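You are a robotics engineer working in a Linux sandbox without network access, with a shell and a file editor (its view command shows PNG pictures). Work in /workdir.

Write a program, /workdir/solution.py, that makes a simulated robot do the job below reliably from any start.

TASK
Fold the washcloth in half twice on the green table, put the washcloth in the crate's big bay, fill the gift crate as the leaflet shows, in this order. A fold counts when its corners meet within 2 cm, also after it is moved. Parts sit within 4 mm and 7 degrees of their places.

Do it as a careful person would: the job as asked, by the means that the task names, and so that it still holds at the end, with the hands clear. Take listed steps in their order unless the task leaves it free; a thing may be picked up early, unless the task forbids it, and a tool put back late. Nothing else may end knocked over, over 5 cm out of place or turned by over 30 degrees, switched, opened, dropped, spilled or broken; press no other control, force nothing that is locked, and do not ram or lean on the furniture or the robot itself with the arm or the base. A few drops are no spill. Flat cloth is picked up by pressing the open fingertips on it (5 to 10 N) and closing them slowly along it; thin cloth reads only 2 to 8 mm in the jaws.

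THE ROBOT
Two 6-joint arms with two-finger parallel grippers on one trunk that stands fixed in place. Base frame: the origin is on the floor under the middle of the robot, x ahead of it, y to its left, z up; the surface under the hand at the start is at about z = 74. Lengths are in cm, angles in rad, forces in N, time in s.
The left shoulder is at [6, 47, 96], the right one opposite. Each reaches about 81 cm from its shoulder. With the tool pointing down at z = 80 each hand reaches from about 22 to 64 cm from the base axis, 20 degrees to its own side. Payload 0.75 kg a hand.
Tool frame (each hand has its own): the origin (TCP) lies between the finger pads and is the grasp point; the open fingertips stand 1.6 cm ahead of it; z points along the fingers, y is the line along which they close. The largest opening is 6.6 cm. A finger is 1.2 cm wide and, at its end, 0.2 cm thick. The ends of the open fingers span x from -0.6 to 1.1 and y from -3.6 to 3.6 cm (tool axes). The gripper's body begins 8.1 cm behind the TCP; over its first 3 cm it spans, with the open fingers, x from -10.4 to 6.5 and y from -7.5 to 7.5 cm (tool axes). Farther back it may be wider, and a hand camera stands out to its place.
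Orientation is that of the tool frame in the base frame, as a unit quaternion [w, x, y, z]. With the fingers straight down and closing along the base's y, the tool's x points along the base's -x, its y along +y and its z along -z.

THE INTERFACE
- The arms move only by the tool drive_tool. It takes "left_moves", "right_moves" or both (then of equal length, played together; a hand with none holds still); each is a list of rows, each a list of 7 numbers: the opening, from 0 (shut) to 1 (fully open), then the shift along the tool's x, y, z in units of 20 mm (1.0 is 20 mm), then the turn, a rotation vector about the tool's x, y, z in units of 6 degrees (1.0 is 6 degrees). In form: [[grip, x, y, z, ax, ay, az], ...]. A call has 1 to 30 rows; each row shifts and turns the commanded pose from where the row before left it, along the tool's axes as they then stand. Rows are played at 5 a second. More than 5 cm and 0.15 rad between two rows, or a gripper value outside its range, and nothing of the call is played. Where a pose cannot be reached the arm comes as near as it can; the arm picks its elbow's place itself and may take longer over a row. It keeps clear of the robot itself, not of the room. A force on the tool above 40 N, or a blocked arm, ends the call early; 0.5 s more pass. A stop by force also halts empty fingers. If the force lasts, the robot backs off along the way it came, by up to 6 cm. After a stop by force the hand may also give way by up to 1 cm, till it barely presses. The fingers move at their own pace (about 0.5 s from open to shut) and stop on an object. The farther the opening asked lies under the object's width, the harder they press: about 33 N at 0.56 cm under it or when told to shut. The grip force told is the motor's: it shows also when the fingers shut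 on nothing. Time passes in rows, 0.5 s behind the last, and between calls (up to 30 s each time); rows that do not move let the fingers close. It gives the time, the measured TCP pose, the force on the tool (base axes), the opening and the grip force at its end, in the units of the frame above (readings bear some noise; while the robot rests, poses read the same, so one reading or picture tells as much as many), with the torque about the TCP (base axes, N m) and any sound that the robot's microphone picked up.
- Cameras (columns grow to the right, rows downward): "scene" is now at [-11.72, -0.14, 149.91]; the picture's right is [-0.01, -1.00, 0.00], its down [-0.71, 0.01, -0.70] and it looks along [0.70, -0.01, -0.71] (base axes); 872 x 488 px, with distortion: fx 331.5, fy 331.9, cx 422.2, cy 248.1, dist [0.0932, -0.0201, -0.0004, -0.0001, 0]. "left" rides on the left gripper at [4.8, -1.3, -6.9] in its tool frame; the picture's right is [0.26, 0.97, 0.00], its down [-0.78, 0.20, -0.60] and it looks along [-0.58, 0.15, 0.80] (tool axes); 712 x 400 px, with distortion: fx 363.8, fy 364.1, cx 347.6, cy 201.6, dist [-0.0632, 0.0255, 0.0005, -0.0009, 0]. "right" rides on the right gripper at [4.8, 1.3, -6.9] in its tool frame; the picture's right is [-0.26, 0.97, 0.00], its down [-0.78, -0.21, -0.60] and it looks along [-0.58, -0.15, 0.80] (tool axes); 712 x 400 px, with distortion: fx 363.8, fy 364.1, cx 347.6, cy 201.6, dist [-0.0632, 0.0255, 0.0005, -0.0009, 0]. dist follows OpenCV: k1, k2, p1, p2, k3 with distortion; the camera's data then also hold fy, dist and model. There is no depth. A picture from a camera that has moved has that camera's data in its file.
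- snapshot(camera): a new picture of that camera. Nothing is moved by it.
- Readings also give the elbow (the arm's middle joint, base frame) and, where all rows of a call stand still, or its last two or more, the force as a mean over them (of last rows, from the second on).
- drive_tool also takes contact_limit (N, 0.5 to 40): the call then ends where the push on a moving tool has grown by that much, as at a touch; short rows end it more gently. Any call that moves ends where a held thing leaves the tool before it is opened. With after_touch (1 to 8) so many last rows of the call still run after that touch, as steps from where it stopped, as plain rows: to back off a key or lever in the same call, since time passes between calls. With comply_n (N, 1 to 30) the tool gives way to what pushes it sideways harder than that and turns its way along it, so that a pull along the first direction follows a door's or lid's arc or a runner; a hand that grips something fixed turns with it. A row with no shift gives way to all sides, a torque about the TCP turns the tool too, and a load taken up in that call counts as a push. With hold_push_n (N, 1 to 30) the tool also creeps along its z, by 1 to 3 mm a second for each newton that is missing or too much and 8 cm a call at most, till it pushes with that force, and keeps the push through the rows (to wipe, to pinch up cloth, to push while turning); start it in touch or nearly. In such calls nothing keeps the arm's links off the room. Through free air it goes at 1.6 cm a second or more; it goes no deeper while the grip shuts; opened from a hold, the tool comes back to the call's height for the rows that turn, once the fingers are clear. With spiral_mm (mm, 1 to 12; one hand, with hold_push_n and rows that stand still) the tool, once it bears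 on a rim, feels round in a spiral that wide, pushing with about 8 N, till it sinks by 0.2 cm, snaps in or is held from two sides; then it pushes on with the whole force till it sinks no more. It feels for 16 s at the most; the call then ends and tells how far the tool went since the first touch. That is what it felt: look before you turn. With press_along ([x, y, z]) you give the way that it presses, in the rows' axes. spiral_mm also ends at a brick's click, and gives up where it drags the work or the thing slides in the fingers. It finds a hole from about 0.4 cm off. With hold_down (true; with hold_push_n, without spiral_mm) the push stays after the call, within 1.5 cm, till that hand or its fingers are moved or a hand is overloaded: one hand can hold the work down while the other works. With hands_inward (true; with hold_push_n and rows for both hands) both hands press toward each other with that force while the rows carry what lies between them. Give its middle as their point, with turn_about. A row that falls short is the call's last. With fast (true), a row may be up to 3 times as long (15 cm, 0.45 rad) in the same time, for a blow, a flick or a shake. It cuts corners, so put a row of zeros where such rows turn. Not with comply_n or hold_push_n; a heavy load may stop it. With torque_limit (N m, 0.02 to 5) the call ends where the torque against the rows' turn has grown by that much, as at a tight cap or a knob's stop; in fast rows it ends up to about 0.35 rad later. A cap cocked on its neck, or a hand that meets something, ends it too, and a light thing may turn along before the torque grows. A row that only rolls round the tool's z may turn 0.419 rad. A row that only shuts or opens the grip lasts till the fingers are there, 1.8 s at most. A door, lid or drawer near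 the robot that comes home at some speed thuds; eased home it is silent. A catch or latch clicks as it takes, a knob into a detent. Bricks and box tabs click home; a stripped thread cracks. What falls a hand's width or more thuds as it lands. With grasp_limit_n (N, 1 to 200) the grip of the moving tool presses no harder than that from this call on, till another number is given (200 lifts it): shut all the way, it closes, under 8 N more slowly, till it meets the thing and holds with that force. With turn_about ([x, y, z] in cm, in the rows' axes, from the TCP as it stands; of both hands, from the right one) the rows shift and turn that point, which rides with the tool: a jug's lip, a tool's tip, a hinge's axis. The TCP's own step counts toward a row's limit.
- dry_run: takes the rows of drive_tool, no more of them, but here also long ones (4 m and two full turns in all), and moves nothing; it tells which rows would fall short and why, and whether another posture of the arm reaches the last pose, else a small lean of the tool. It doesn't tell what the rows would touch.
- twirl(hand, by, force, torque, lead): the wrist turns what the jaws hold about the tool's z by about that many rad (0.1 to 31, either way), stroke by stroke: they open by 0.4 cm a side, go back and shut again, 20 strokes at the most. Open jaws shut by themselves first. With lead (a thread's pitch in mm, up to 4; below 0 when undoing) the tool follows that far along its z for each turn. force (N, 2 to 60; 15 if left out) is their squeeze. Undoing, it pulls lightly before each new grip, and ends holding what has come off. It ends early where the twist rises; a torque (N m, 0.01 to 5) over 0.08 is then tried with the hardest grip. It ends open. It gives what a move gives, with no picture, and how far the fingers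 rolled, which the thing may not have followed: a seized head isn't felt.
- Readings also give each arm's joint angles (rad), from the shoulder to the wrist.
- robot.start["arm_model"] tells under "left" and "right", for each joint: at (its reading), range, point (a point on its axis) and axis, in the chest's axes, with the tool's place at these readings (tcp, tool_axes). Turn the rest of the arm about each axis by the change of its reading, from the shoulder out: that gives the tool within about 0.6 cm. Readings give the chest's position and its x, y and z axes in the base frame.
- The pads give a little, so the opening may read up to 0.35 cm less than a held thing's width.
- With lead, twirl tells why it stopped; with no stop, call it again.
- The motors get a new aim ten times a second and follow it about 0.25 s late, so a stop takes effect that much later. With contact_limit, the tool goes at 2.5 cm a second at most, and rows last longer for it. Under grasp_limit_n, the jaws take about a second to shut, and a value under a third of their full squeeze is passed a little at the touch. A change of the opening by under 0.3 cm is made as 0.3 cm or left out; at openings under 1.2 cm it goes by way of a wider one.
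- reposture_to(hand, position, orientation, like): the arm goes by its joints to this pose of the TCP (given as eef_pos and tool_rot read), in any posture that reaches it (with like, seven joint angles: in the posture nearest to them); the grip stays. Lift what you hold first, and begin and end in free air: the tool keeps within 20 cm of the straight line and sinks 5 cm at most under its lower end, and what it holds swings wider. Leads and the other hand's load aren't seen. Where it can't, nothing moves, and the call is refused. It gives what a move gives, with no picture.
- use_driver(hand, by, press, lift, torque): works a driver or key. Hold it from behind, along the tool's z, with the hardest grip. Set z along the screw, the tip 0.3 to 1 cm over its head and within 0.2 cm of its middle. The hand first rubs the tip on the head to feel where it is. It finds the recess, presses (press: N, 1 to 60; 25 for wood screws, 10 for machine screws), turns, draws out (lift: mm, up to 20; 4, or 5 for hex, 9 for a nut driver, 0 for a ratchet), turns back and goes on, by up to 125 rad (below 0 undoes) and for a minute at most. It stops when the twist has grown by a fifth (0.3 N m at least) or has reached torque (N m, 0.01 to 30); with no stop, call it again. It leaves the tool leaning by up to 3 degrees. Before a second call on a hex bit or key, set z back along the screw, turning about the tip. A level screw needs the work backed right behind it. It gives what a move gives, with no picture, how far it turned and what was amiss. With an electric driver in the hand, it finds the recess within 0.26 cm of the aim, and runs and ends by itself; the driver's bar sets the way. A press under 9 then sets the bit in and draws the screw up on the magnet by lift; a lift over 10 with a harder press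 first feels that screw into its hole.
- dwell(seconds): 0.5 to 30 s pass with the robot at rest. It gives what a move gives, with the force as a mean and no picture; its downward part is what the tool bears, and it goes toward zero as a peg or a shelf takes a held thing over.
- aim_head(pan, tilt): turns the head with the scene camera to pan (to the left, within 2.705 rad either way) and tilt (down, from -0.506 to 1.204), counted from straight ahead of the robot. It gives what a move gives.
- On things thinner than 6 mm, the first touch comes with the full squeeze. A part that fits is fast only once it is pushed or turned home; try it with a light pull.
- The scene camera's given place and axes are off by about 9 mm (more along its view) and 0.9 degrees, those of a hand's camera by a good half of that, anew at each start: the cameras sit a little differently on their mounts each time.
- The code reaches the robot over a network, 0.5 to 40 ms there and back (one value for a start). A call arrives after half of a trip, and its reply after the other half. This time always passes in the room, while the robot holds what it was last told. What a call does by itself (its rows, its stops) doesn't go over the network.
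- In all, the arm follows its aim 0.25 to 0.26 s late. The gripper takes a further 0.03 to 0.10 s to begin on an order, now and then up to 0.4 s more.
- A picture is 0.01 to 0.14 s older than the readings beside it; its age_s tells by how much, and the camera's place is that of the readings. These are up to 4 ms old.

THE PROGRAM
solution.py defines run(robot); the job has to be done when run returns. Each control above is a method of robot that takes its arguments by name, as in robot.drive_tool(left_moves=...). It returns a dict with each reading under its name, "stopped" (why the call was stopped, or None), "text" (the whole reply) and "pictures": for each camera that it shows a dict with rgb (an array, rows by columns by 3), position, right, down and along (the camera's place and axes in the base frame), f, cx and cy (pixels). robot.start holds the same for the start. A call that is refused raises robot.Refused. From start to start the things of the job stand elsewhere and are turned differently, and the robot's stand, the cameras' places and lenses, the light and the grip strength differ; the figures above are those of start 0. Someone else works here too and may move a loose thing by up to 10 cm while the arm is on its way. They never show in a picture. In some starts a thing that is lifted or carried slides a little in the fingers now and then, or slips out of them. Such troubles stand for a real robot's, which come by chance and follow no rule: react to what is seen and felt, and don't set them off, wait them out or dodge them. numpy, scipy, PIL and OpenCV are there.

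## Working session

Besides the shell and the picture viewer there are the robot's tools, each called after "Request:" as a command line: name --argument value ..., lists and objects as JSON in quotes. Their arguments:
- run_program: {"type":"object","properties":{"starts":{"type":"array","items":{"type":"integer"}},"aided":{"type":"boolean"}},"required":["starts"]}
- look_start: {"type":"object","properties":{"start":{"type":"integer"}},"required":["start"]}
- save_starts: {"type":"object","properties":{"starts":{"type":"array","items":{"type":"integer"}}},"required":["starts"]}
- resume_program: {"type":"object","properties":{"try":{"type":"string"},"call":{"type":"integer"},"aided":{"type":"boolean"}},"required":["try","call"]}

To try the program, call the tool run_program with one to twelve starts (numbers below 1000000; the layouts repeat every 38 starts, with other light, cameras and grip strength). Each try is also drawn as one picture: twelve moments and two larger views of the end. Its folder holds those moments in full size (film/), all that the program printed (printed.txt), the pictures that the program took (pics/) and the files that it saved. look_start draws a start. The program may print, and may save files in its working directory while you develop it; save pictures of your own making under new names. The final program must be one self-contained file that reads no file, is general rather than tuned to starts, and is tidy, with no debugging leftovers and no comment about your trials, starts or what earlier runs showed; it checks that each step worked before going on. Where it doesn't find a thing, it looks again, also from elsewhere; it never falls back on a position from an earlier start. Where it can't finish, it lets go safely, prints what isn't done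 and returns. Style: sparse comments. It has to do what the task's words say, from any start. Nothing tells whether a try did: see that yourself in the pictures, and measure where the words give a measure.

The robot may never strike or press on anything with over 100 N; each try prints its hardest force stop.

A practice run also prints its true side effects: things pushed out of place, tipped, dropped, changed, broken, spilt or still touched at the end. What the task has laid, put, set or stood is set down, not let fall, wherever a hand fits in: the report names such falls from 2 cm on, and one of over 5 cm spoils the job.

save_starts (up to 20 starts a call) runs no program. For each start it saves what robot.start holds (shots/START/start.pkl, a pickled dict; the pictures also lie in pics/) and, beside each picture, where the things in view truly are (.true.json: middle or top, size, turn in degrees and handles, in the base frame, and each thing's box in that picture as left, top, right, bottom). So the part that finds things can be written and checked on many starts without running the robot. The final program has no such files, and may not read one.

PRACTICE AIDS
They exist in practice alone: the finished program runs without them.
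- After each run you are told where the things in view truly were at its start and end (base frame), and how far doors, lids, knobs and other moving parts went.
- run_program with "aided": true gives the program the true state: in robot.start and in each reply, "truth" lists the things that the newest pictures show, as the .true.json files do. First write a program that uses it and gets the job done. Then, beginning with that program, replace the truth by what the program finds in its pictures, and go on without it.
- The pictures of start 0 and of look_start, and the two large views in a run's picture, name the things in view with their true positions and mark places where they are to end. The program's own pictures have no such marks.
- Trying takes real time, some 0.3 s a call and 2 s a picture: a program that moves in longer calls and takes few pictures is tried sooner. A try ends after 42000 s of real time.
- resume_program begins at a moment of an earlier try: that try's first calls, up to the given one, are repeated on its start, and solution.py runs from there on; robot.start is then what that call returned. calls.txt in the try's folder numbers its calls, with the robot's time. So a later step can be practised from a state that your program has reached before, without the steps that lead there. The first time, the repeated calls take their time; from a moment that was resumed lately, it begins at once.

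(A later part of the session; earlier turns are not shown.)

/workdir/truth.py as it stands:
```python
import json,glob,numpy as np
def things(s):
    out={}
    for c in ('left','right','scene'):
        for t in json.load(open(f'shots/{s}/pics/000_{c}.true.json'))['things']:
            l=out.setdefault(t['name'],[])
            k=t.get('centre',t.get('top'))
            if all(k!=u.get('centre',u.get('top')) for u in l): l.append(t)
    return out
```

```bash
cd /workdir && cat src/h_jars.py
```

```text
from src.g_plates import *


# The jars and bottles

CELLS = {paint: vec(x, y, 0.6) for paint, (x, y) in zip(JARS, product((6.5, 0, -6.5), (-6.84, -13.36)))}
STANDING = (0.6, 0.6, 0.03, 1e-3, 1e-3, 1e-3)
GRASPED = (0.25, 0.1, 0.3, 0.006, 0.012, 1e-3)
SLIPPED = (0.6, 0.1, 0.8, 0.006, 0.1, 1e-3)
AJAR = 6.0


def jar_grasps(paint):
    """Poses of the hand in a jar's frame, from upright to leaning; the last hold by the fingertips, to reach far."""
    top = JARS[paint].tubes[0][2]
    return [pose(Z * (top - drop), facing(0, lean)) @ pose((-0.2, 0, -depth)) for leans, drop, depth in
            ((range(0, 43, 6), 1.3 if top > 7 else 1.0, 0.5), (range(45, 64, 3), 1.0, 0.8)) for lean in leans]


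def jar_way(T):
    return T, T @ pose(-2 * Z), T @ pose(-7 * Z), shifted(T, 2 * Z), shifted(T, 5.5 * Z)


class Packing(Fitting):
    def roomiest(self, frames, grasp, width, without, spare):
        """Of a jar's frames, each with a cost, the one that leaves the hand most room; and that room."""
        arm, best = self.right, (-9.0, -9.0, None)
        for cost, frame in sorted(frames, key=lambda entry: entry[0]):
            poses = jar_way(frame @ grasp)
            if 1.5 - cost > best[0] and all(arm.reaches(T, spare) for T in poses):
                room = min(1.5, *(self.room(arm, arm.joints(T), width, without, False) for T in poses))
                if room - cost > best[0]:
                    best = room - cost, room, frame
        return best[1:]

    def at_spot(self, spot, grasp, without, spare):
        frames = [(0.004 * abs(turn), pose(spot, rz(bearing(self.right, spot) + turn))) for turn in range(-90, 91, 15)]
        return self.roomiest(frames, grasp, OPEN, without, spare)

    def at_cell(self, paint, grasp):
        """The fingers have room toward a cell's corners."""
        frames = [(0.002 * abs(turn), self.world.place("crate") @ pose(CELLS[paint], rz(turn)))
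                  for turn in (45, -45, 135, -135)]
        return self.roomiest(frames, grasp, AJAR, (paint,), 0.1)

    def takes(self, paint, spot, without=()):
        for grasp in jar_grasps(paint):
            room, frame = self.at_spot(spot, grasp, (paint, *without), 0.03 if grasp[2, 2] < -0.72 else -0.05)
            if room > 0.6:
                yield grasp, frame

    def into_cell(self, paint, spot):
        for grasp, frame in self.takes(paint, spot):
            room, goal = self.at_cell(paint, grasp)
            if room > 0.05:
                return paint, grasp, frame, goal
        return None

    def aside(self, paint, keep_clear=np.zeros((0, 3))):
        """A move to the nearest free spot from which the jar can go into its cell."""
        world, here = self.world, self.world.jars[paint]
        grasp, frame = next(self.takes(paint, here), (None, None))
        if grasp is None:
            return None
        spots = table_spots(world.front + 6, 68, world.right_end + 6, 5, 3)
        spots = spots[np.linalg.norm((spots - shoulder("right"))[:, :2], axis=1) < 62]
        for spot in spots[np.argsort(np.linalg.norm(spots - here, axis=1))]:
            if JARS[paint].distance(keep_clear - spot).min(initial=9) > 3 and world.clearance(
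                    spot + Z * [[2], [6]], 2.6, (paint,), False) > 2.5:
                room, goal = self.at_spot(spot, grasp, (paint,), 0.1)
                if room > 1 and self.into_cell(paint, spot):
                    return paint, grasp, frame, goal
        return None

    def clearing(self, paint, others, keep_clear=np.zeros((0, 3))):
        """A move of one of the jars that keep the hand from this one."""
        arm, jars = self.right, self.world.jars
        others = [other for other in others if other != paint]
        grasp, frame = next(self.takes(paint, jars[paint], others), (None, None))
        if grasp is None or not others:
            return None
        hand = np.vstack([arm.hull(arm.joints(T), OPEN)[0] for T in jar_way(frame @ grasp)])
        other = min(others, key=lambda other: JARS[other].distance(hand - jars[other]).min())
        keep_clear = np.vstack([keep_clear, hand])
        return self.aside(other, keep_clear) or self.clearing(other, others, keep_clear)

    def next_move(self, paint):
        move = self.into_cell(paint, self.world.jars[paint]) or self.aside(paint) or self.clearing(paint, self.world.jars)
        if move is None:
            raise Trouble(f"the {paint} jar is out of reach")
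        return move

    def holds_jar(self, paint):
        return abs(self.right.width - 2 * JARS[paint].tubes[0][0] + 0.15) < 0.45

    def let_jar_go(self, opening):
        arm = self.right
        away = arm.line(arm.target() @ pose(-3.5 * Z), arm.target() @ pose(-7 * Z), step=1.8)
        self.body.play({arm: [arm.aim] * 3 + away}, {arm: [opening] * 6 + [OPEN]})

    def stands_at(self, frame, within):
        """Tells whether the hand's camera shows the jar where the hand is going for it."""
        world = self.world
        return world.observe(world.look(self.right), "held") and np.linalg.norm((world.place("held") - frame)[:2, 3]) < within

    def grab_jar(self, paint, grasp, opening):
        """Closes the hand on the jar that stands before it. Tells whether it holds."""
        body, world, arm = self.body, self.world, self.right
        frame, arm.opening = world.place("held"), opening
        near = frame @ grasp @ pose(-3.3 * Z)
        body.go(arm, near, step=1.5)
        body.settle({arm: near}, 0.2, 2)
        if self.stands_at(frame, 0.6):
            T = world.place("held") @ grasp
            stopped = body.go(arm, T, step=0.8)
            body.note("at jar", stopped, untwist(inv(T) @ arm.tool()), arm.force)
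            if not stopped and np.linalg.norm((T - arm.tool())[:3, 3]) < 0.9:
                body.settle({arm: T}, 0.3, 1)
                body.grip(arm, 0, 2)
            body.note("jar grip", untwist(inv(T) @ arm.tool()), arm.width)
        if not self.holds_jar(paint):
            self.let_jar_go(opening)
            return False
        world.hold(arm, JARS[paint], clamped(inv(arm.tool()) @ world.place("held")), GRASPED)
        return True

    def stand_jar(self, paint, goal, opening):
        """Lowers the held jar to its goal and lets go. Tells whether it got there."""
        body, world, arm = self.body, self.world, self.right
        T = goal @ inv(world.in_hand())
        stopped = body.play({arm: arm.line(shifted(T, 0.5 * Z), step=0.5)}, contact_limit=18)
        body.note("low", stopped, untwist(inv(T) @ arm.tool()), arm.force)
        if arm.tool()[2, 3] > T[2, 3] + 2:
            return False
        body.settle({arm: shifted(T, 0.5 * Z)}, 0.12, 3)
        stopped = body.play({arm: arm.line(shifted(T, -0.15 * Z), step=0.25)}, contact_limit=18)
        body.note("down", stopped, untwist(inv(T) @ arm.tool()), arm.force, self.truth())
        world.hold(None, JARS[paint], goal, STANDING)
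        self.let_jar_go(opening)
        return True

    def carry_jar(self, paint, goal, height):
        """Takes the held jar to a height over its goal and sees how it sits in the fingers."""
        world, arm = self.world, self.right
        if self.holds_jar(paint):
            self.travel({arm: shifted(goal @ inv(world.in_hand()), height * Z)})
        if not self.holds_jar(paint):
            raise Slip(f"the {paint} jar has slipped")
        view = world.look(arm)
        world.observe(view, "held")
        return view

    def seat_jar(self, paint, seat):
        """Takes the held jar to its cell and stands it there. Tells whether it went in."""
        body, world, arm = self.body, self.world, self.right
        for _ in range(4):
            goal = world.place("crate") @ seat
            if not world.observe(self.carry_jar(paint, goal, 6.5), "crate", 0.45):
                world.track(world.look(), "crate")
            if np.linalg.norm((world.place("crate") @ seat - goal)[:3, 3]) > 1.5:
                continue
            above = world.place("crate") @ shifted(seat, 5.3 * Z) @ inv(world.in_hand())
            body.go(arm, above, step=0.6)
            body.settle({arm: above}, 0.15, 2)
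            body.note("hover", self.truth())
            if self.holds_jar(paint) and self.stand_jar(paint, world.place("crate") @ seat, AJAR):
                return True
            if self.holds_jar(paint):
                body.go(arm, shifted(arm.target(), (above[2, 3] + 1 - arm.target()[2, 3]) * Z), step=0.8)
        return False

    def put_back(self, paint, frame):
        """Stands the jar where it came from; a bottle that has slipped may hang by its cap."""
        body, world, arm = self.body, self.world, self.right
        if arm.width > 1:
            if not self.holds_jar(paint):
                world.hold(arm, JARS[paint], inv(arm.tool()) @ shifted(world.place("held"), -3.5 * Z), SLIPPED)
                world.observe(world.look(arm), "held")
                body.note("caught", self.truth())
            if np.linalg.norm((world.place("held") - frame)[:2, 3]) > 2:
                body.go(arm, shifted(arm.target(), 4 * Z), step=1.0)
                self.travel({arm: shifted(frame @ inv(world.in_hand()), 3 * Z)})
            if self.stand_jar(paint, frame, OPEN):
                return
            if arm.width > 1:
                raise Trouble(f"the {paint} jar cannot be set down")
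        world.drop()
        body.grip(arm, OPEN)
        body.go(arm, shifted(arm.target(), 4 * Z), step=1.0)

    def centre_jar(self, paint, grasp, seat):
        """Looks at the jar in its cell and sets it again while it is off the middle."""
        world, arm = self.world, self.right
        for again in (True, True, False):
            view = world.look(arm)
            world.observe(view, "crate", 0.45)
            if not world.observe(view, "held") and not world.observe(world.look(), "held"):
                return
            place = (inv(world.place("crate")) @ world.place("held"))[:3, 3]
            miss = np.linalg.norm((place - CELLS[paint])[:2])
            self.body.note("placed", place - CELLS[paint], self.truth())
            if miss < (0.27 if again else 0.4):
                world.packed[paint] = place
                return
            if again and self.grab_jar(paint, grasp, AJAR):
                self.stand_jar(paint, world.place("crate") @ seat, AJAR)

    def move_jar(self, paint, grasp, frame, goal):
        body, world, arm = self.body, self.world, self.right
        seat, arm.opening = inv(world.place("crate")) @ goal, OPEN
        self.travel({arm: frame @ grasp @ pose(-7 * Z)})
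        del world.jars[paint]
        world.hold(None, JARS[paint], frame, STANDING)
        taken = self.stands_at(frame, 1.5) and self.grab_jar(paint, grasp, OPEN)
        spot = vec(*world.place("held")[:2, 3], TABLE)
        try:
            if taken:
                body.go(arm, shifted(arm.target(), 1.5 * Z), shifted(arm.target(), 5 * Z), step=1.0)
                body.note("lifted", arm.width, self.truth())
                if seat[2, 3] < 0.3:
                    self.carry_jar(paint, goal, 3)
                    if self.stand_jar(paint, goal, OPEN):
                        world.jars[paint] = goal[:3, 3]
                        return
                elif self.seat_jar(paint, seat):
                    return self.centre_jar(paint, grasp, seat)
        except Slip:
            pass
        if taken:
            self.put_back(paint, pose(spot, frame[:3, :3]))
        world.jars[paint] = spot

    def in_cell(self, paint):
        """Looks for a jar in its cell, and centres it if it is there."""
        world, arm = self.world, self.right
        view, grasp = world.look(), jar_grasps(paint)[2]
        goal = self.at_cell(paint, grasp)[1]
        if goal is not None and view.shows(world.camera(view), apply(goal, [Z * JARS[paint].tubes[0][2]]), paint)[0] > 0.5:
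            self.travel({arm: goal @ grasp @ pose(-7 * Z)})
            world.hold(None, JARS[paint], goal, STANDING)
            self.centre_jar(paint, grasp, inv(world.place("crate")) @ goal)
            world.drop()
        return paint in world.packed

    def pack_jar(self, paint):
        world = self.world
        for _ in range(10):
            if paint in self.survey():
                if self.in_cell(paint):
                    world.jars.pop(paint, None)
                    return
                if not any(world.find_jar(view, paint) for view in self.other_views()):
                    raise Trouble(f"the {paint} jar was not found standing")
            self.move_jar(*self.next_move(paint))
            world.drop()
            if paint in world.packed:
                return
        raise Trouble(f"the {paint} jar could not be put in its cell")
```

```bash
cd /workdir && cat src/b_vision.py
```

```text
from src.a_base import *


# Pictures and edge fitting

PAINT = {
    "table": ((112, 156, 135),) * 2,
    "wood": ((208, 180, 135), (128, 96, 58)),
    "rack": ((165, 132, 95), (100, 76, 50)),
    "purple": ((118, 76, 116), (68, 38, 64)),
    "card": ((225, 222, 212), (165, 160, 150)),
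    "brass": ((190, 150, 45), (105, 80, 22)),
    "cloth": ((222, 196, 62), (170, 145, 40)),
    "orange": ((235, 140, 55), (170, 90, 25)),
    "blue": ((75, 120, 200), (35, 70, 140)),
    "pink": ((232, 150, 190), (165, 95, 125)),
    "green": ((80, 165, 95), (42, 105, 55)),
    "white": ((232, 236, 238), (165, 170, 168)),
    "black": ((62, 66, 72), (28, 31, 33)),
    "finger": ((30, 32, 32),) * 2,
}


# Log red/green, log blue/green, and the range of log brightness, all against the table's colour
TONES = (("table", 0, 0, -0.9, 0.4), ("cloth", 0.41, -0.87, -1.2, 0.5), ("cloth", 0.36, -0.6, -0.8, 0.5),
         ("wood", 0.46, -0.23, -1.0, 0.5), ("orange", 0.78, -0.75, -0.9, 0.3), ("orange", 0.66, -0.34, 0, 0.4),
         ("blue", -0.3, 0.57, -0.9, 0.1), ("pink", 0.65, 0.28, -0.35, 0.6), ("purple", 0.62, 0.33, -1.6, -0.45),
         ("green", -0.31, -0.35, -1.0, 0.1), ("white", 0.24, 0.1, -0.05, 0.9), ("black", 0.2, 0.15, -2.5, -0.6))


def tones(img):
    log = np.log(img + 2)
    return np.stack([log[..., 0] - log[..., 1], log[..., 2] - log[..., 1], log.mean(-1)], -1)


class View:
    """One picture with its lens; points are in the camera's own frame."""

    def __init__(self, picture):
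        self.rgb = np.ascontiguousarray(picture["rgb"][..., :3])
        self.h, self.w = self.rgb.shape[:2]
        self.f = vec(picture["f"], picture.get("fy", picture["f"]))
        self.c = vec(picture["cx"], picture["cy"]) - 0.5
        self.dist = np.array(picture.get("dist", np.zeros(5)), float)
        U, _, V = np.linalg.svd(np.array([picture["right"], picture["down"], picture["along"]], float).T)
        self.told = pose(picture["position"], U @ V)
        self.img = self.rgb.astype(np.float32)
        self.free = np.ones((self.h, self.w), bool)
        self.label = self.arm = None

    def cover(self, P):
        """Leaves out what lies behind a convex body."""
        uv = self.project(P[np.hypot(P[:, 0], P[:, 1]) < 1.7 * P[:, 2]])
        if len(uv) > 2:
            mask, hull = np.zeros((self.h, self.w), np.uint8), cv2.convexHull(uv.round().astype(np.int32))
            cv2.fillConvexPoly(mask, hull, 1)
            self.free &= cv2.polylines(mask, [hull], True, 1, 6) == 0

    def table_tone(self):
        """The table's colour, from the part of it within reach, and how much of that shows."""
        P = np.stack(np.meshgrid(np.arange(28, 85.0), np.arange(-55, 45.0), [TABLE]), -1).reshape(-1, 3)
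        C = apply(inv(self.told), P)
        uv = self.project(C)
        tone = tones(self.sample(uv[self.sees(uv) & (C[:, 2] > 2)], cv2.blur(self.img, (3, 3))))
        middle = vec(-0.3, -0.14, 4.8)
        for width in (0.17, 0.1, 0.06):
            m = (np.abs(tone - middle) < (width, width, 0.7)).all(1)
            middle = np.median(tone[m], 0) if m.any() else middle
        return middle, m.sum()

    def sort_colours(self, table):
        tone = tones(cv2.GaussianBlur(self.img, (0, 0), 0.8)) - table.astype(np.float32)
        gap = np.array([np.hypot(np.hypot(tone[..., 0] - a, tone[..., 1] - b),
                                 0.5 * (tone[..., 2] - np.clip(tone[..., 2], low, high)))
                        for _, a, b, low, high in TONES])
        self.label = np.where((gap.min(0) < 0.25) & self.free, gap.argmin(0), -1)

    def shows(self, camera, P, *paints):
        """For points in the base frame: 1 where the picture has one of the paints."""
        C = apply(inv(camera), P)
        uv = self.project(C)
        return self.sample(uv, self.mask(*paints).astype(np.float32)) * (self.sees(uv, 0) & (C[..., 2] > 1))

    def mask(self, *paints):
        return np.isin(self.label, [i for i, tone in enumerate(TONES) if tone[0] in paints])

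    def project(self, P):
        P = np.asarray(P, float)
        n = P[..., :2] / np.maximum(P[..., 2:], 1e-3)
        r2 = np.minimum((n * n).sum(-1), 3.0)
        k1, k2, p1, p2, k3 = self.dist
        x, y = np.clip(n[..., 0], -2, 2), np.clip(n[..., 1], -2, 2)
        skew = np.stack([2 * p1 * x * y + p2 * (r2 + 2 * x * x), p1 * (r2 + 2 * y * y) + 2 * p2 * x * y], -1)
        return (n * (1 + r2 * (k1 + r2 * (k2 + r2 * k3)))[..., None] + skew) * self.f + self.c

    def rays(self, uv):
        uv = np.asarray(uv, float)
        d = np.concatenate([(uv - self.c) / self.f, np.ones(uv.shape[:-1] + (1,))], -1)
        for _ in range(8):
            d[..., :2] += 0.9 * (uv - self.project(d)) / self.f
        return unit(d)

    def sees(self, uv, margin=3):
        u, v = uv[..., 0], uv[..., 1]
        inside = (u > margin) & (v > margin) & (u < self.w - 1 - margin) & (v < self.h - 1 - margin)
        return inside & self.free[np.clip(v, 0, self.h - 1).astype(int), np.clip(u, 0, self.w - 1).astype(int)]

    def sample(self, uv, img=None):
        img = self.img if img is None else img
        flat = np.asarray(uv, np.float32).reshape(-1, 2)
        n = len(flat)
        grid = np.zeros((-(-max(n, 1) // 512) * 512, 2), np.float32)
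        grid[:n] = flat
        out = cv2.remap(img, grid.reshape(-1, 512, 2), None, cv2.INTER_LINEAR, borderMode=cv2.BORDER_REPLICATE)
        return out.reshape((-1,) + img.shape[2:])[:n].reshape(uv.shape[:-1] + img.shape[2:])


class Shape:
    """Boxes (x0, x1, y0, y1, z0, z1, paint) and upright cylinders (radius, z0, z1, paint)."""

    def __init__(self, boxes=(), tubes=(), step=0.5):
        self.boxes, self.tubes = list(boxes), list(tubes)
        P, D = [np.zeros((0, 3))], [np.zeros((0, 3))]
        for box in self.boxes:
            span = np.reshape(box[:6], (3, 2)).astype(float)
            for a in range(3):
                length = span[a, 1] - span[a, 0]
                n = max(1, int(round(length / step)))
                for u in span[(a + 1) % 3]:
                    for v in span[(a + 2) % 3]:
                        p = np.zeros((n, 3))
                        p[:, a] = span[a, 0] + (np.arange(n) + 0.5) * length / n
                        p[:, (a + 1) % 3], p[:, (a + 2) % 3] = u, v
                        P.append(p)
                        D.append(np.tile(np.eye(3)[a], (n, 1)))
        feet = []
        for r, z0, z1, _ in self.tubes:
            a = np.linspace(0, 2 * np.pi, int(2 * np.pi * r / step) + 1)[1:]
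            P.append(np.c_[r * np.cos(a), r * np.sin(a), np.full(len(a), z1)])
            D.append(np.c_[-np.sin(a), np.cos(a), 0 * a])
            feet.append(P[-1] + Z * (z0 - z1))
        self.P, self.D, self.step = np.vstack(P), np.vstack(D), step
        self.hull = np.vstack(P + feet)
        self.middle = (self.hull.min(0) + self.hull.max(0)) / 2
        self.radius = np.linalg.norm(self.hull - self.middle, axis=1).max()

    def edges(self, eye):
        P, D = [self.P], [self.D]
        for r, z0, z1, _ in self.tubes:
            d = np.hypot(eye[0], eye[1])
            z = np.arange(z0 + self.step / 2, z1, self.step)
            for s in (-1, 1) if d > r else ():
                a = np.arctan2(eye[1], eye[0]) + s * np.arccos(r / d)
                P.append(np.c_[np.full(len(z), r * np.cos(a)), np.full(len(z), r * np.sin(a)), z])
                D.append(np.tile(Z, (len(z), 1)))
        return np.vstack(P), np.vstack(D)

    def distance(self, P):
        """Signed distance from each point to the nearest solid."""
        gaps = [np.abs(P - np.reshape(b[:6], (3, 2)).mean(1)) - np.ptp(np.reshape(b[:6], (3, 2)), axis=1) / 2
                for b in self.boxes]
        gaps += [np.c_[np.hypot(P[:, 0], P[:, 1]) - r, np.abs(P[:, 2] - (z0 + z1) / 2) - (z1 - z0) / 2]
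                 for r, z0, z1, _ in self.tubes]
        return np.min([np.linalg.norm(np.maximum(g, 0), axis=1) + np.minimum(g.max(1), 0) for g in gaps], 0)

    def hits(self, o, d):
        """Yields depth, face axis and paint of each solid along the rays."""
        d = np.where(np.abs(d) < 1e-9, 1e-9, d)
        for box in self.boxes:
            a, b = (np.array(box[0:6:2]) - o) / d, (np.array(box[1:6:2]) - o) / d
            near = np.minimum(a, b)
            t = near.max(1)
            yield np.where((t < np.maximum(a, b).min(1)) & (t > 0), t, np.inf), near.argmax(1), box[6]
        for r, z0, z1, paint in self.tubes:
            A, B = (d[:, :2] ** 2).sum(1), d[:, :2] @ o[:2]
            disc = B * B - A * (o[:2] @ o[:2] - r * r)
            root = np.sqrt(np.maximum(disc, 0))
            a, b = (z0 - o[2]) / d[:, 2], (z1 - o[2]) / d[:, 2]
            side, cap = (-B - root) / A, np.minimum(a, b)
            t = np.maximum(side, cap)
            hit = (disc > 0) & (t > 0) & (t < np.minimum((root - B) / A, np.maximum(a, b)))
            yield np.where(hit, t, np.inf), np.where(cap > side, 2, 0), paint


def cast(camera, rays, scene):
    """Depth, expected colour and index of the thing that each ray meets first."""
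    down = (rays @ camera[:3, :3].T)[:, 2]
    depth = np.where(down < -1e-3, (TABLE - camera[2, 3]) / np.minimum(down, -1e-3), 1e3) + 0.02
    colour = np.tile(vec(*PAINT["table"][0]), (len(rays), 1))
    index = np.full(len(rays), -1)
    for k, (shape, T) in enumerate(scene):
        M = inv(T) @ camera
        for t, axis, paint in shape.hits(M[:3, 3], rays @ M[:3, :3].T):
            m = t < depth
            depth[m], index[m] = t[m], k
            colour[m] = np.array(PAINT[paint])[(axis[m] != 2).astype(int)]
    return depth, colour, index


def image_normals(view, P, D):
    uv = view.project(P)
    t = unit(view.project(P + 0.01 * D) - uv)
    return uv, np.stack([-t[:, 1], t[:, 0]], -1)


def visible_edges(view, camera, shape, T, others=(), margin=3):
    """Edge points of a shape that should show, with the colour step across each and its width in pixels."""
    M = inv(camera) @ T
    P, D = shape.edges(inv(M)[:3, 3])
    C = apply(M, P)
    uv, n = image_normals(view, C, D @ M[:3, :3].T)
    m = (C[:, 2] > 2) & (view.sees(uv, margin) | (margin < 0)) & (apply(T, P)[:, 2] > TABLE + 0.7)
    P, D, C, uv, n = P[m], D[m], C[m], uv[m], n[m]
    scene = [(shape, T), *others]
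    (d0, c0, i0), (d1, c1, i1) = (cast(camera, view.rays(uv + s * 0.4 * n), scene) for s in (-1, 1))
    far = np.linalg.norm(C, axis=1)
    slack = (0.8 if shape.tubes else 0.25) + 0.015 * far
    own = ((i0 == 0) & (np.abs(d0 - far) < slack)) | ((i1 == 0) & (np.abs(d1 - far) < slack))
    m = own & (np.minimum(d0, d1) > far - slack) & (np.linalg.norm(c1 - c0, axis=1) > 25)
    return P[m], D[m], (c1 - c0)[m], np.maximum(1, (0.05 if shape.tubes else 0) * view.f[0] / far[m])


def find_steps(view, uv, n, step, reach):
    """Offset along each normal to the expected colour step, and how clear it is."""
    s = np.arange(-reach - 2, reach + 2.01, 0.5)
    line = uv[:, None] + s[:, None] * n[:, None]
    t = np.stack([n[:, 1], -n[:, 0]], -1)[:, None]
    profile = sum(view.sample(line + k * t) for k in (-2, -1, 0, 1, 2)) / 5
    slope = profile[:, 3:] + profile[:, 2:-1] - profile[:, 1:-2] - profile[:, :-3]
    s = (s[1:-2] + s[2:-1]) / 2
    size = np.linalg.norm(step, axis=1)
    along = np.einsum("ijk,ik->ij", slope, step / size[:, None])
    g = (along - 0.5 * np.sqrt(np.maximum((slope ** 2).sum(-1) - along ** 2, 0))) / size[:, None]
    peak = (g[:, 1:-1] >= g[:, :-2]) & (g[:, 1:-1] > g[:, 2:])
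    merit = np.where(peak, np.minimum(g[:, 1:-1], 0.6) * np.exp(-0.7 * (s[1:-1] / reach) ** 2), -1)
    i, k = np.arange(len(uv)), merit.argmax(1) + 1
    a, b, c = along[i, k - 1], along[i, k], along[i, k + 1]
    offset = s[k] + 0.5 * np.clip(0.5 * (a - c) / np.minimum(a - 2 * b + c, -1e-6), -1, 1)
    good = (merit.max(1) > 0) & view.sees(uv + offset[:, None] * n)
    return offset, np.where(good, np.clip((g[i, k] - 0.06) / 0.25, 0, 1), 0)


def edge_terms(view, M, edges, reach):
    """Pixel offsets of the edges, their weights, and their slopes against a twist of the shape."""
    P, D, step, width = edges
    R = M[:3, :3]
    C = apply(M, P)
    uv, n = image_normals(view, C, D @ R.T)
    offset, clear = find_steps(view, uv, n * width[:, None], step, reach)
    G = np.stack([((view.project(C + 0.01 * R[:, a]) - uv) * n).sum(1) * 100 / width for a in range(3)], -1)
    return offset, clear, np.c_[G, np.cross(P, G)]


def fit_edges(view, M, edges, cov, reaches=(8, 5, 3, 2, 2), expected=None):
    """Refines a shape's pose M in the camera; cov is the doubt about the expected pose, in the shape's frame.
    Gives the pose, the information that the picture holds on it and the share of edges found."""
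    start, prior = M if expected is None else expected, np.linalg.inv(cov)
    info, share = np.zeros((6, 6)), 0.0
    if len(edges[0]) < 6:
        return M, info, share
    for reach in reaches:
        offset, clear, J = edge_terms(view, M, edges, reach)
        x0, x = untwist(inv(start) @ M), np.zeros(6)
        for scale in (reach / 2, reach / 4, reach / 4):
            w = clear / (1 + ((offset - J @ x) / scale) ** 2) ** 2 / (0.35 * reach) ** 2
            info = (J * w[:, None]).T @ J
            x = np.linalg.solve(info + prior, J.T @ (w * offset) - prior @ x0)
        M = M @ twist(x)
        share = np.mean((clear > 0.15) & (np.abs(offset - J @ x) < 1.0))
    return M, info, share


def search_edges(view, M, edges, cov, count=6):
    """Poses within cov at which the picture shows most of the expected colour steps."""
    rng = np.random.default_rng(0)
    pick = rng.permutation(len(edges[0]))[:160]
    P, D, step = (e[pick] for e in edges[:3])
    _, n = image_normals(view, apply(M, P), D @ M[:3, :3].T)
    step = unit(step).astype(np.float32)
    root = np.linalg.cholesky(cov)
    spread = np.median(np.std([view.project(apply(M @ twist(root @ z), P)) for z in rng.normal(size=(20, 6))], 0))
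    zs = rng.normal(size=(2500, 6)) * 1.2
    for blur, width in ((spread / 5, 0.3), (spread / 9, 0.15), (spread / 16, 0.07), (spread / 25, 0)):
        blur = max(blur, 1.0)
        soft = cv2.GaussianBlur(view.img, (0, 0), blur * 0.7)
        x = zs @ root.T
        C = np.einsum("kij,nj->kni", Rotation.from_rotvec(x[:, 3:]).as_matrix(), P) + x[:, None, :3]
        uv = view.project(apply(M, C))
        g = view.sample(uv + blur * n, soft) - view.sample(uv - blur * n, soft)
        along = (g * step).sum(-1)
        match = np.clip(along - 0.5 * np.sqrt(np.maximum((g * g).sum(-1) - along ** 2, 0)), -15, 40) / 40
        score = (match * view.sees(uv)).mean(1) - 0.002 * (zs * zs).sum(1)
        zs = zs[np.argsort(-score)]
        if width:
            zs = np.vstack([zs[:40], np.repeat(zs[:40], 25, 0) + width * rng.normal(size=(1000, 6))])
    keep = [zs[0]]
    for z in zs[1:200]:
        if len(keep) < count and min(np.linalg.norm(z - k) for k in keep) > 0.8:
            keep.append(z)
    return [M @ twist(root @ z) for z in keep]


def match_shape(view, shape, T, expected, cov, others=(), reach=8):
    """Fits a shape that stands at T and is expected, with doubt cov, at a pose in the camera."""
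    def edges(M):
        return visible_edges(view, T @ inv(M), shape, T, others)

    first = edges(expected)
    if len(first[0]) < 12:
        return expected, np.zeros((6, 6)), 0.0
    best = fit_edges(view, expected, first, cov, (reach, 0.6 * reach, 3, 2, 2))
    if best[2] < 0.8:
        for M in search_edges(view, expected, first, cov):
            best = max(best, fit_edges(view, M, edges(M), cov, expected=expected), key=lambda fit: fit[2])
    M, (P, D, step, width) = best[0], edges(best[0])
    if shape.tubes:
        # Round things mirror and shade, so the colour steps are taken as they come.
        uv, n = image_normals(view, apply(M, P), D @ M[:3, :3].T)
        soft, n = cv2.blur(view.img, (3, 3)), 2.5 * n * width[:, None]
        step = 90 * unit(view.sample(uv + n, soft) - view.sample(uv - n, soft) + 1e-3)
    return fit_edges(view, M, (P, D, step, width), cov, (3, 2, 2), expected)
```

```bash
cd /workdir; cat off.py ed.py; cat t32.py; grep -n "REFUSED" runs/*/log.txt | cut -c1-300 | tail
```

```text
"""offline helpers: a job from a checkpoint or from the truth, pictures from run folders"""
import glob,json,pickle,importlib,sys
import numpy as np,cv2
from truth import things
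M=importlib.import_module('src.'+sorted(glob.glob('src/[a-z]_*.py'))[-1][4:-3]); globals().update({k:v for k,v in vars(M).items() if k[0]!='_'})
np.set_printoptions(precision=2,suppress=True,linewidth=200)
class Fake:
    Refused=Exception
    def __init__(s,n=0): s.start=pickle.load(open(f'shots/{n}/start.pkl','rb'))
def rundir(run): return sorted(glob.glob(f'runs/{run}*'))[0]
def from_cp(run,tag,cls=None):
    job=(cls or Setup)(Fake()); d=pickle.load(open(f'{rundir(run)}/cp_{tag}.pkl','rb')); d['body'].pop('robot',None)
    if len(d['world']['x'])==48: d['world']['x']=np.r_[d['world']['x'],np.zeros(6)]; d['world']['cov']=np.pad(d['world']['cov'],(0,6)); d['world']['tones']=d['body'].pop('tones')
    for k,v in d.get('shapes',{}).items(): job.world.shapes[k]=Shape(*v)
    job.__dict__.update(d['job']); job.world.__dict__.update(d['world']); job.body.__dict__.update(d['body'])
    for a,x in zip(job.arms,d['arms']): a.__dict__.update(x); a.error=job.world.x[PARTS[a.name]]
    job.world.holder=getattr(job,d['holder']) if d.get('holder') else None
    return job
def pic(path):
    p=json.load(open(path[:-4]+'.json')); p['rgb']=cv2.imread(path)[...,::-1]; return p
def view_of(job,run,name):
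    v=View(pic(f'{rundir(run)}/pics/{name}.png')); cam=name.split('_')[1]; v.arm=None if cam=='scene' else getattr(job.body,cam)
    if v.arm: v.arm.mask_fingers(v)
    v.sort_colours(job.world.tones[cam][0]); return v
NAMES={'orange':'bath oil bottle','blue':'bath foam bottle','pink':'bath salt jar','green':'body scrub jar','white':'body butter jar','black':'clay mask jar'}
def mid(t): return np.array(t.get('centre',t.get('top')))
def from_truth(s,cls=None):
    job=(cls or Setup)(Fake(s)); t=things(s); w=job.world
    yaw=lambda n: np.radians([v for k,v in t[n][0].items() if 'yaw' in k or 'turn' in k][0])
    w.x[PARTS['crate']]=*(mid(t["crate's big bay"][0])[:2]-(0,6.7)),0
    if 'divider rack' not in t: t['divider rack']=[dict(t['long divider'][0])]; r=t['divider rack'][0]; r['centre']=mid(r)-rz(r['yaw'])@vec(0,4.5,0)
    w.x[PARTS['rack']]=*mid(t['divider rack'][0])[:2],yaw('divider rack'); w.found={'crate','rack'}
    w.jars={k:vec(*mid(t[n][0])[:2],74) for k,n in NAMES.items() if n in t}
    if 'gift leaflet' in t:
        R=rexp(Z*(yaw('gift leaflet')+np.pi/2)); w.leaflet=pose(vec(*mid(t['gift leaflet'][0])[:2],74)-R@vec(9.7,0,0),R@ry(20))
    for a in job.arms: a.aim=a.q=a.joints(pose((36,45*a.side,101),DOWN))
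    return job,t
def sub(f,a,b):
    f='src/'+f if not f.startswith(('src/','/')) and f[1]=='_' else f
    s=open(f).read(); assert s.count(a)==1,(f,a[:60],s.count(a)); open(f,'w').write(s.replace(a,b))
def between(f,a,z,b):
    f='src/'+f if f[1]=='_' else f
    s=open(f).read(); i=s.index(a); j=s.index(z,i) if z else len(s); open(f,'w').write(s[:i]+b+s[j:])
from off import *
for tag,index in (('s3',2),('s10',3)):
    job=from_cp('050_start54',tag,Job); w=job.world; arm=job.left; kind,slot=SLOTS[index]
    w.shapes['rack']=rack_shape(SLOTS[index+1:]); print(tag,w.x[PARTS['rack']],np.sqrt(np.diag(w.cov)[PARTS['rack']]))
    for yaw in (0,180):
        T=w.place('rack')@slot@pose(R=rz(yaw))@GRIPS[kind][0]
        for U in (T,T@pose(-6*Z),shifted(T,3*Z)): print(yaw,U[:3,3],arm.joints(U),arm.reaches(U,0.02),round(job.room(arm,arm.joints(U),2.4,(),False),2))
runs/015_start5/log.txt:35:070 REFUSED reposture_to it found no way there; nothing moved
runs/015_start5/log.txt:36:071 REFUSED reposture_to it found no way there; nothing moved
runs/015_start5/log.txt:46:085 REFUSED reposture_to it found no way there; nothing moved
runs/015_start5/log.txt:47:086 REFUSED reposture_to it found no way there; nothing moved
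runs/028_start5/log.txt:4:031 REFUSED reposture_to it found no way there; nothing moved
runs/028_start5/log.txt:5:032 REFUSED reposture_to it found no way there; nothing moved
runs/050_start54/log.txt:45:033 REFUSED reposture_to it found no way there; nothing moved
runs/050_start54/log.txt:46:034 REFUSED reposture_to it found no way there; nothing moved
```

```bash
cd /workdir && cat t31.py t21.py; sed -n 40,60p runs/050_start54/log.txt | cut -c1-220; grep -E "pinch|lifted" runs/04[23]*/log.txt runs/050_start55/log.txt | grep -v true | cut -c1-200
```

```text
from off import *
for run,n in (('050_start54','027'),('050_start55',None),('043','027'),('042','027'),('037','026')):
    job=from_cp(run,'pre_fold_first',Job)
    fs=sorted(glob.glob(rundir(run)+'/pics/*scene.png')); n=n or fs[3].split('/')[-1][:3]
    v=view_of(job,run,n+'_scene'); job.world.look=lambda: v
    T,Q=squared(job.outline(0.3)); Q=Q[:,:2]
    corners = np.array([sharp_corner(Q, Q[np.argmax(Q @ d)], -unit(vec(*d))) for d in ((-1, 1), (-1, -1), (1, -1), (1, 1))])
    plan=job.drape_plan(T,corners); L,R=job.arms
    print(run,'apart',[round(job.apart(L.joints(a),R.joints(b)),1) for a,b in zip([plan[L][0][0],plan[L][0][-1],*plan[L][1]],[plan[R][0][0],plan[R][0][-1],*plan[R][1]])],
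      'lean',[np.degrees(np.arccos(-plan[a][0][-1][2,2])).round() for a in job.arms],'pinch',plan[L][0][-1][:3,3],plan[R][0][-1][:3,3],'top',plan[L][1][1][:3,3],plan[R][1][1][:3,3])
from off import *
import time
for s in map(int,sys.argv[1:]) if sys.argv[1:] else range(38):
    job,t=from_truth(s,Folding); w=job.world; w.front=w.x[6]-14.8
    C=np.array(t['washcloth'][0]['own_corners']); T,Q=squared(C)
    Q=Q[:,:2]; corners=np.array([Q[np.argmax(Q@d)] for d in ((-1,1),(-1,-1),(1,-1),(1,1))])
    t0=time.time()
    try: plan=job.drape_plan(T,corners)
    except Trouble as e: print(s,e); continue
    L,R=job.arms; a,b=(apply(plan[k][1][-1],1.6*Z) for k in (L,R)); yaw=np.degrees(np.arctan2(*(b-a)[:2]*(1,-1)))
    half=[np.linalg.norm(apply(plan[k][0][0],1.6*Z)[:2]-C.mean(0)[:2]) for k in (L,R)]
    S=pose(vec(*(b+unit(a-b)*half[1])[:2],74),rz(yaw)); p2=job.second_plan(S,6.8,-15.4,0)
    print(s,S[:2,3].round(1),round(yaw),'inset',(14.8-np.array(half)).round(1),'lean',[round(np.degrees(np.arccos(-plan[k][0][0][2,2]))) for k in (L,R)],'cloth %.1f'%w.clearance(apply(S,STRIP),floor=False),'f2',p2 and ('%.1f'%job.room(R,R.joints(p2[0][0]),5.4,floor=False),p2[1],round(float(S[1,3]-p2[2][1,3]),1)),'%.0fs'%(time.time()-t0),end=' | ' if s%2==0 else '\n')
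021 fit [ 61.43 -36.89  73.98] 0.82
022 cloth [50.22  0.72] [30.7  29.56]
022 CORNERS before fold_first [ 36.   16.3  74.3  35.4 -13.1  74.3  64.6 -13.6  74.4  65.8  15.4  74.3] xy [29.41 41.38 29.81 29.2  41.67 29.02] 3d 41.67
022 CHECKPOINT pre_fold_first call 22
031 pinch None (([-0.79  1.12  0.01] 0.40) ([-0.7  -0.73 -0.08] 0.52))
033 REFUSED reposture_to it found no way there; nothing moved
034 REFUSED reposture_to it found no way there; nothing moved
034 lifted None (0.38 0.50)
039 observe crate None 1.00 0.02 [-0.01 -0.01  0.   -0.   -0.   -0.  ]
039 observe rack None 0.93 0.05 [-0.   -0.01  0.02  0.    0.    0.  ]
039 jar orange [ 76.59 -49.35  74.  ] 1.10
039 fit [ 76.55 -49.34  73.97] 0.95
039 jar blue [ 67.98 -20.88  74.  ] 1.00
039 fit [ 68.79 -20.89  74.02] 0.89
039 jar pink [ 70.29 -37.05  74.  ] 1.20
039 fit [ 70.28 -37.05  73.98] 0.90
039 jar green [ 65.11 -49.58  74.  ] 1.16
039 fit [ 65.1  -49.17  73.97] 0.88
039 jar white [ 60.98 -29.56  74.  ] 1.16
039 fit [ 60.96 -29.15  73.99] 1.00
039 jar black [ 61.43 -36.89  74.  ] 1.12
runs/042_start26/log.txt:031 pinch None (([-0.68  0.79 -0.17] 0.36) ([-0.53 -0.31  0.11] 0.40))
runs/042_start26/log.txt:034 lifted None (0.36 0.36)
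runs/042_start26/log.txt:047 pinch None (([-0.63  0.2   0.13] 1.04))
runs/042_start26/log.txt:049 lifted None (1.00)
runs/042_start26/log.txt:064 pinch None (([-0.58  0.31  0.03] 1.20))
runs/042_start26/log.txt:066 lifted None (1.12)
runs/043_start9/log.txt:031 pinch None (([-0.46  0.95  0.08] 0.58) ([-1.25 -0.68  0.26] 0.41))
runs/043_start9/log.txt:034 lifted None (0.52 0.41)
runs/043_start9/log.txt:049 pinch None (([-0.82  0.36  0.01] 0.70))
runs/043_start9/log.txt:051 lifted None (0.64)
runs/043_start9/log.txt:066 pinch None (([-0.55  0.43  0.05] 1.48))
runs/043_start9/log.txt:068 lifted None (1.30)
runs/050_start55/log.txt:031 pinch None (([-0.43  0.67 -0.17] 0.40) ([-0.63 -0.5   0.11] 0.37))
runs/050_start55/log.txt:034 lifted None (0.37 0.37)
runs/050_start55/log.txt:048 pinch None (([-0.7   0.58  0.15] 0.77))
runs/050_start55/log.txt:050 lifted None (0.64)
runs/050_start55/log.txt:066 pinch None (([-0.51  0.51  0.18] 1.19))
runs/050_start55/log.txt:068 lifted None (1.10)
```

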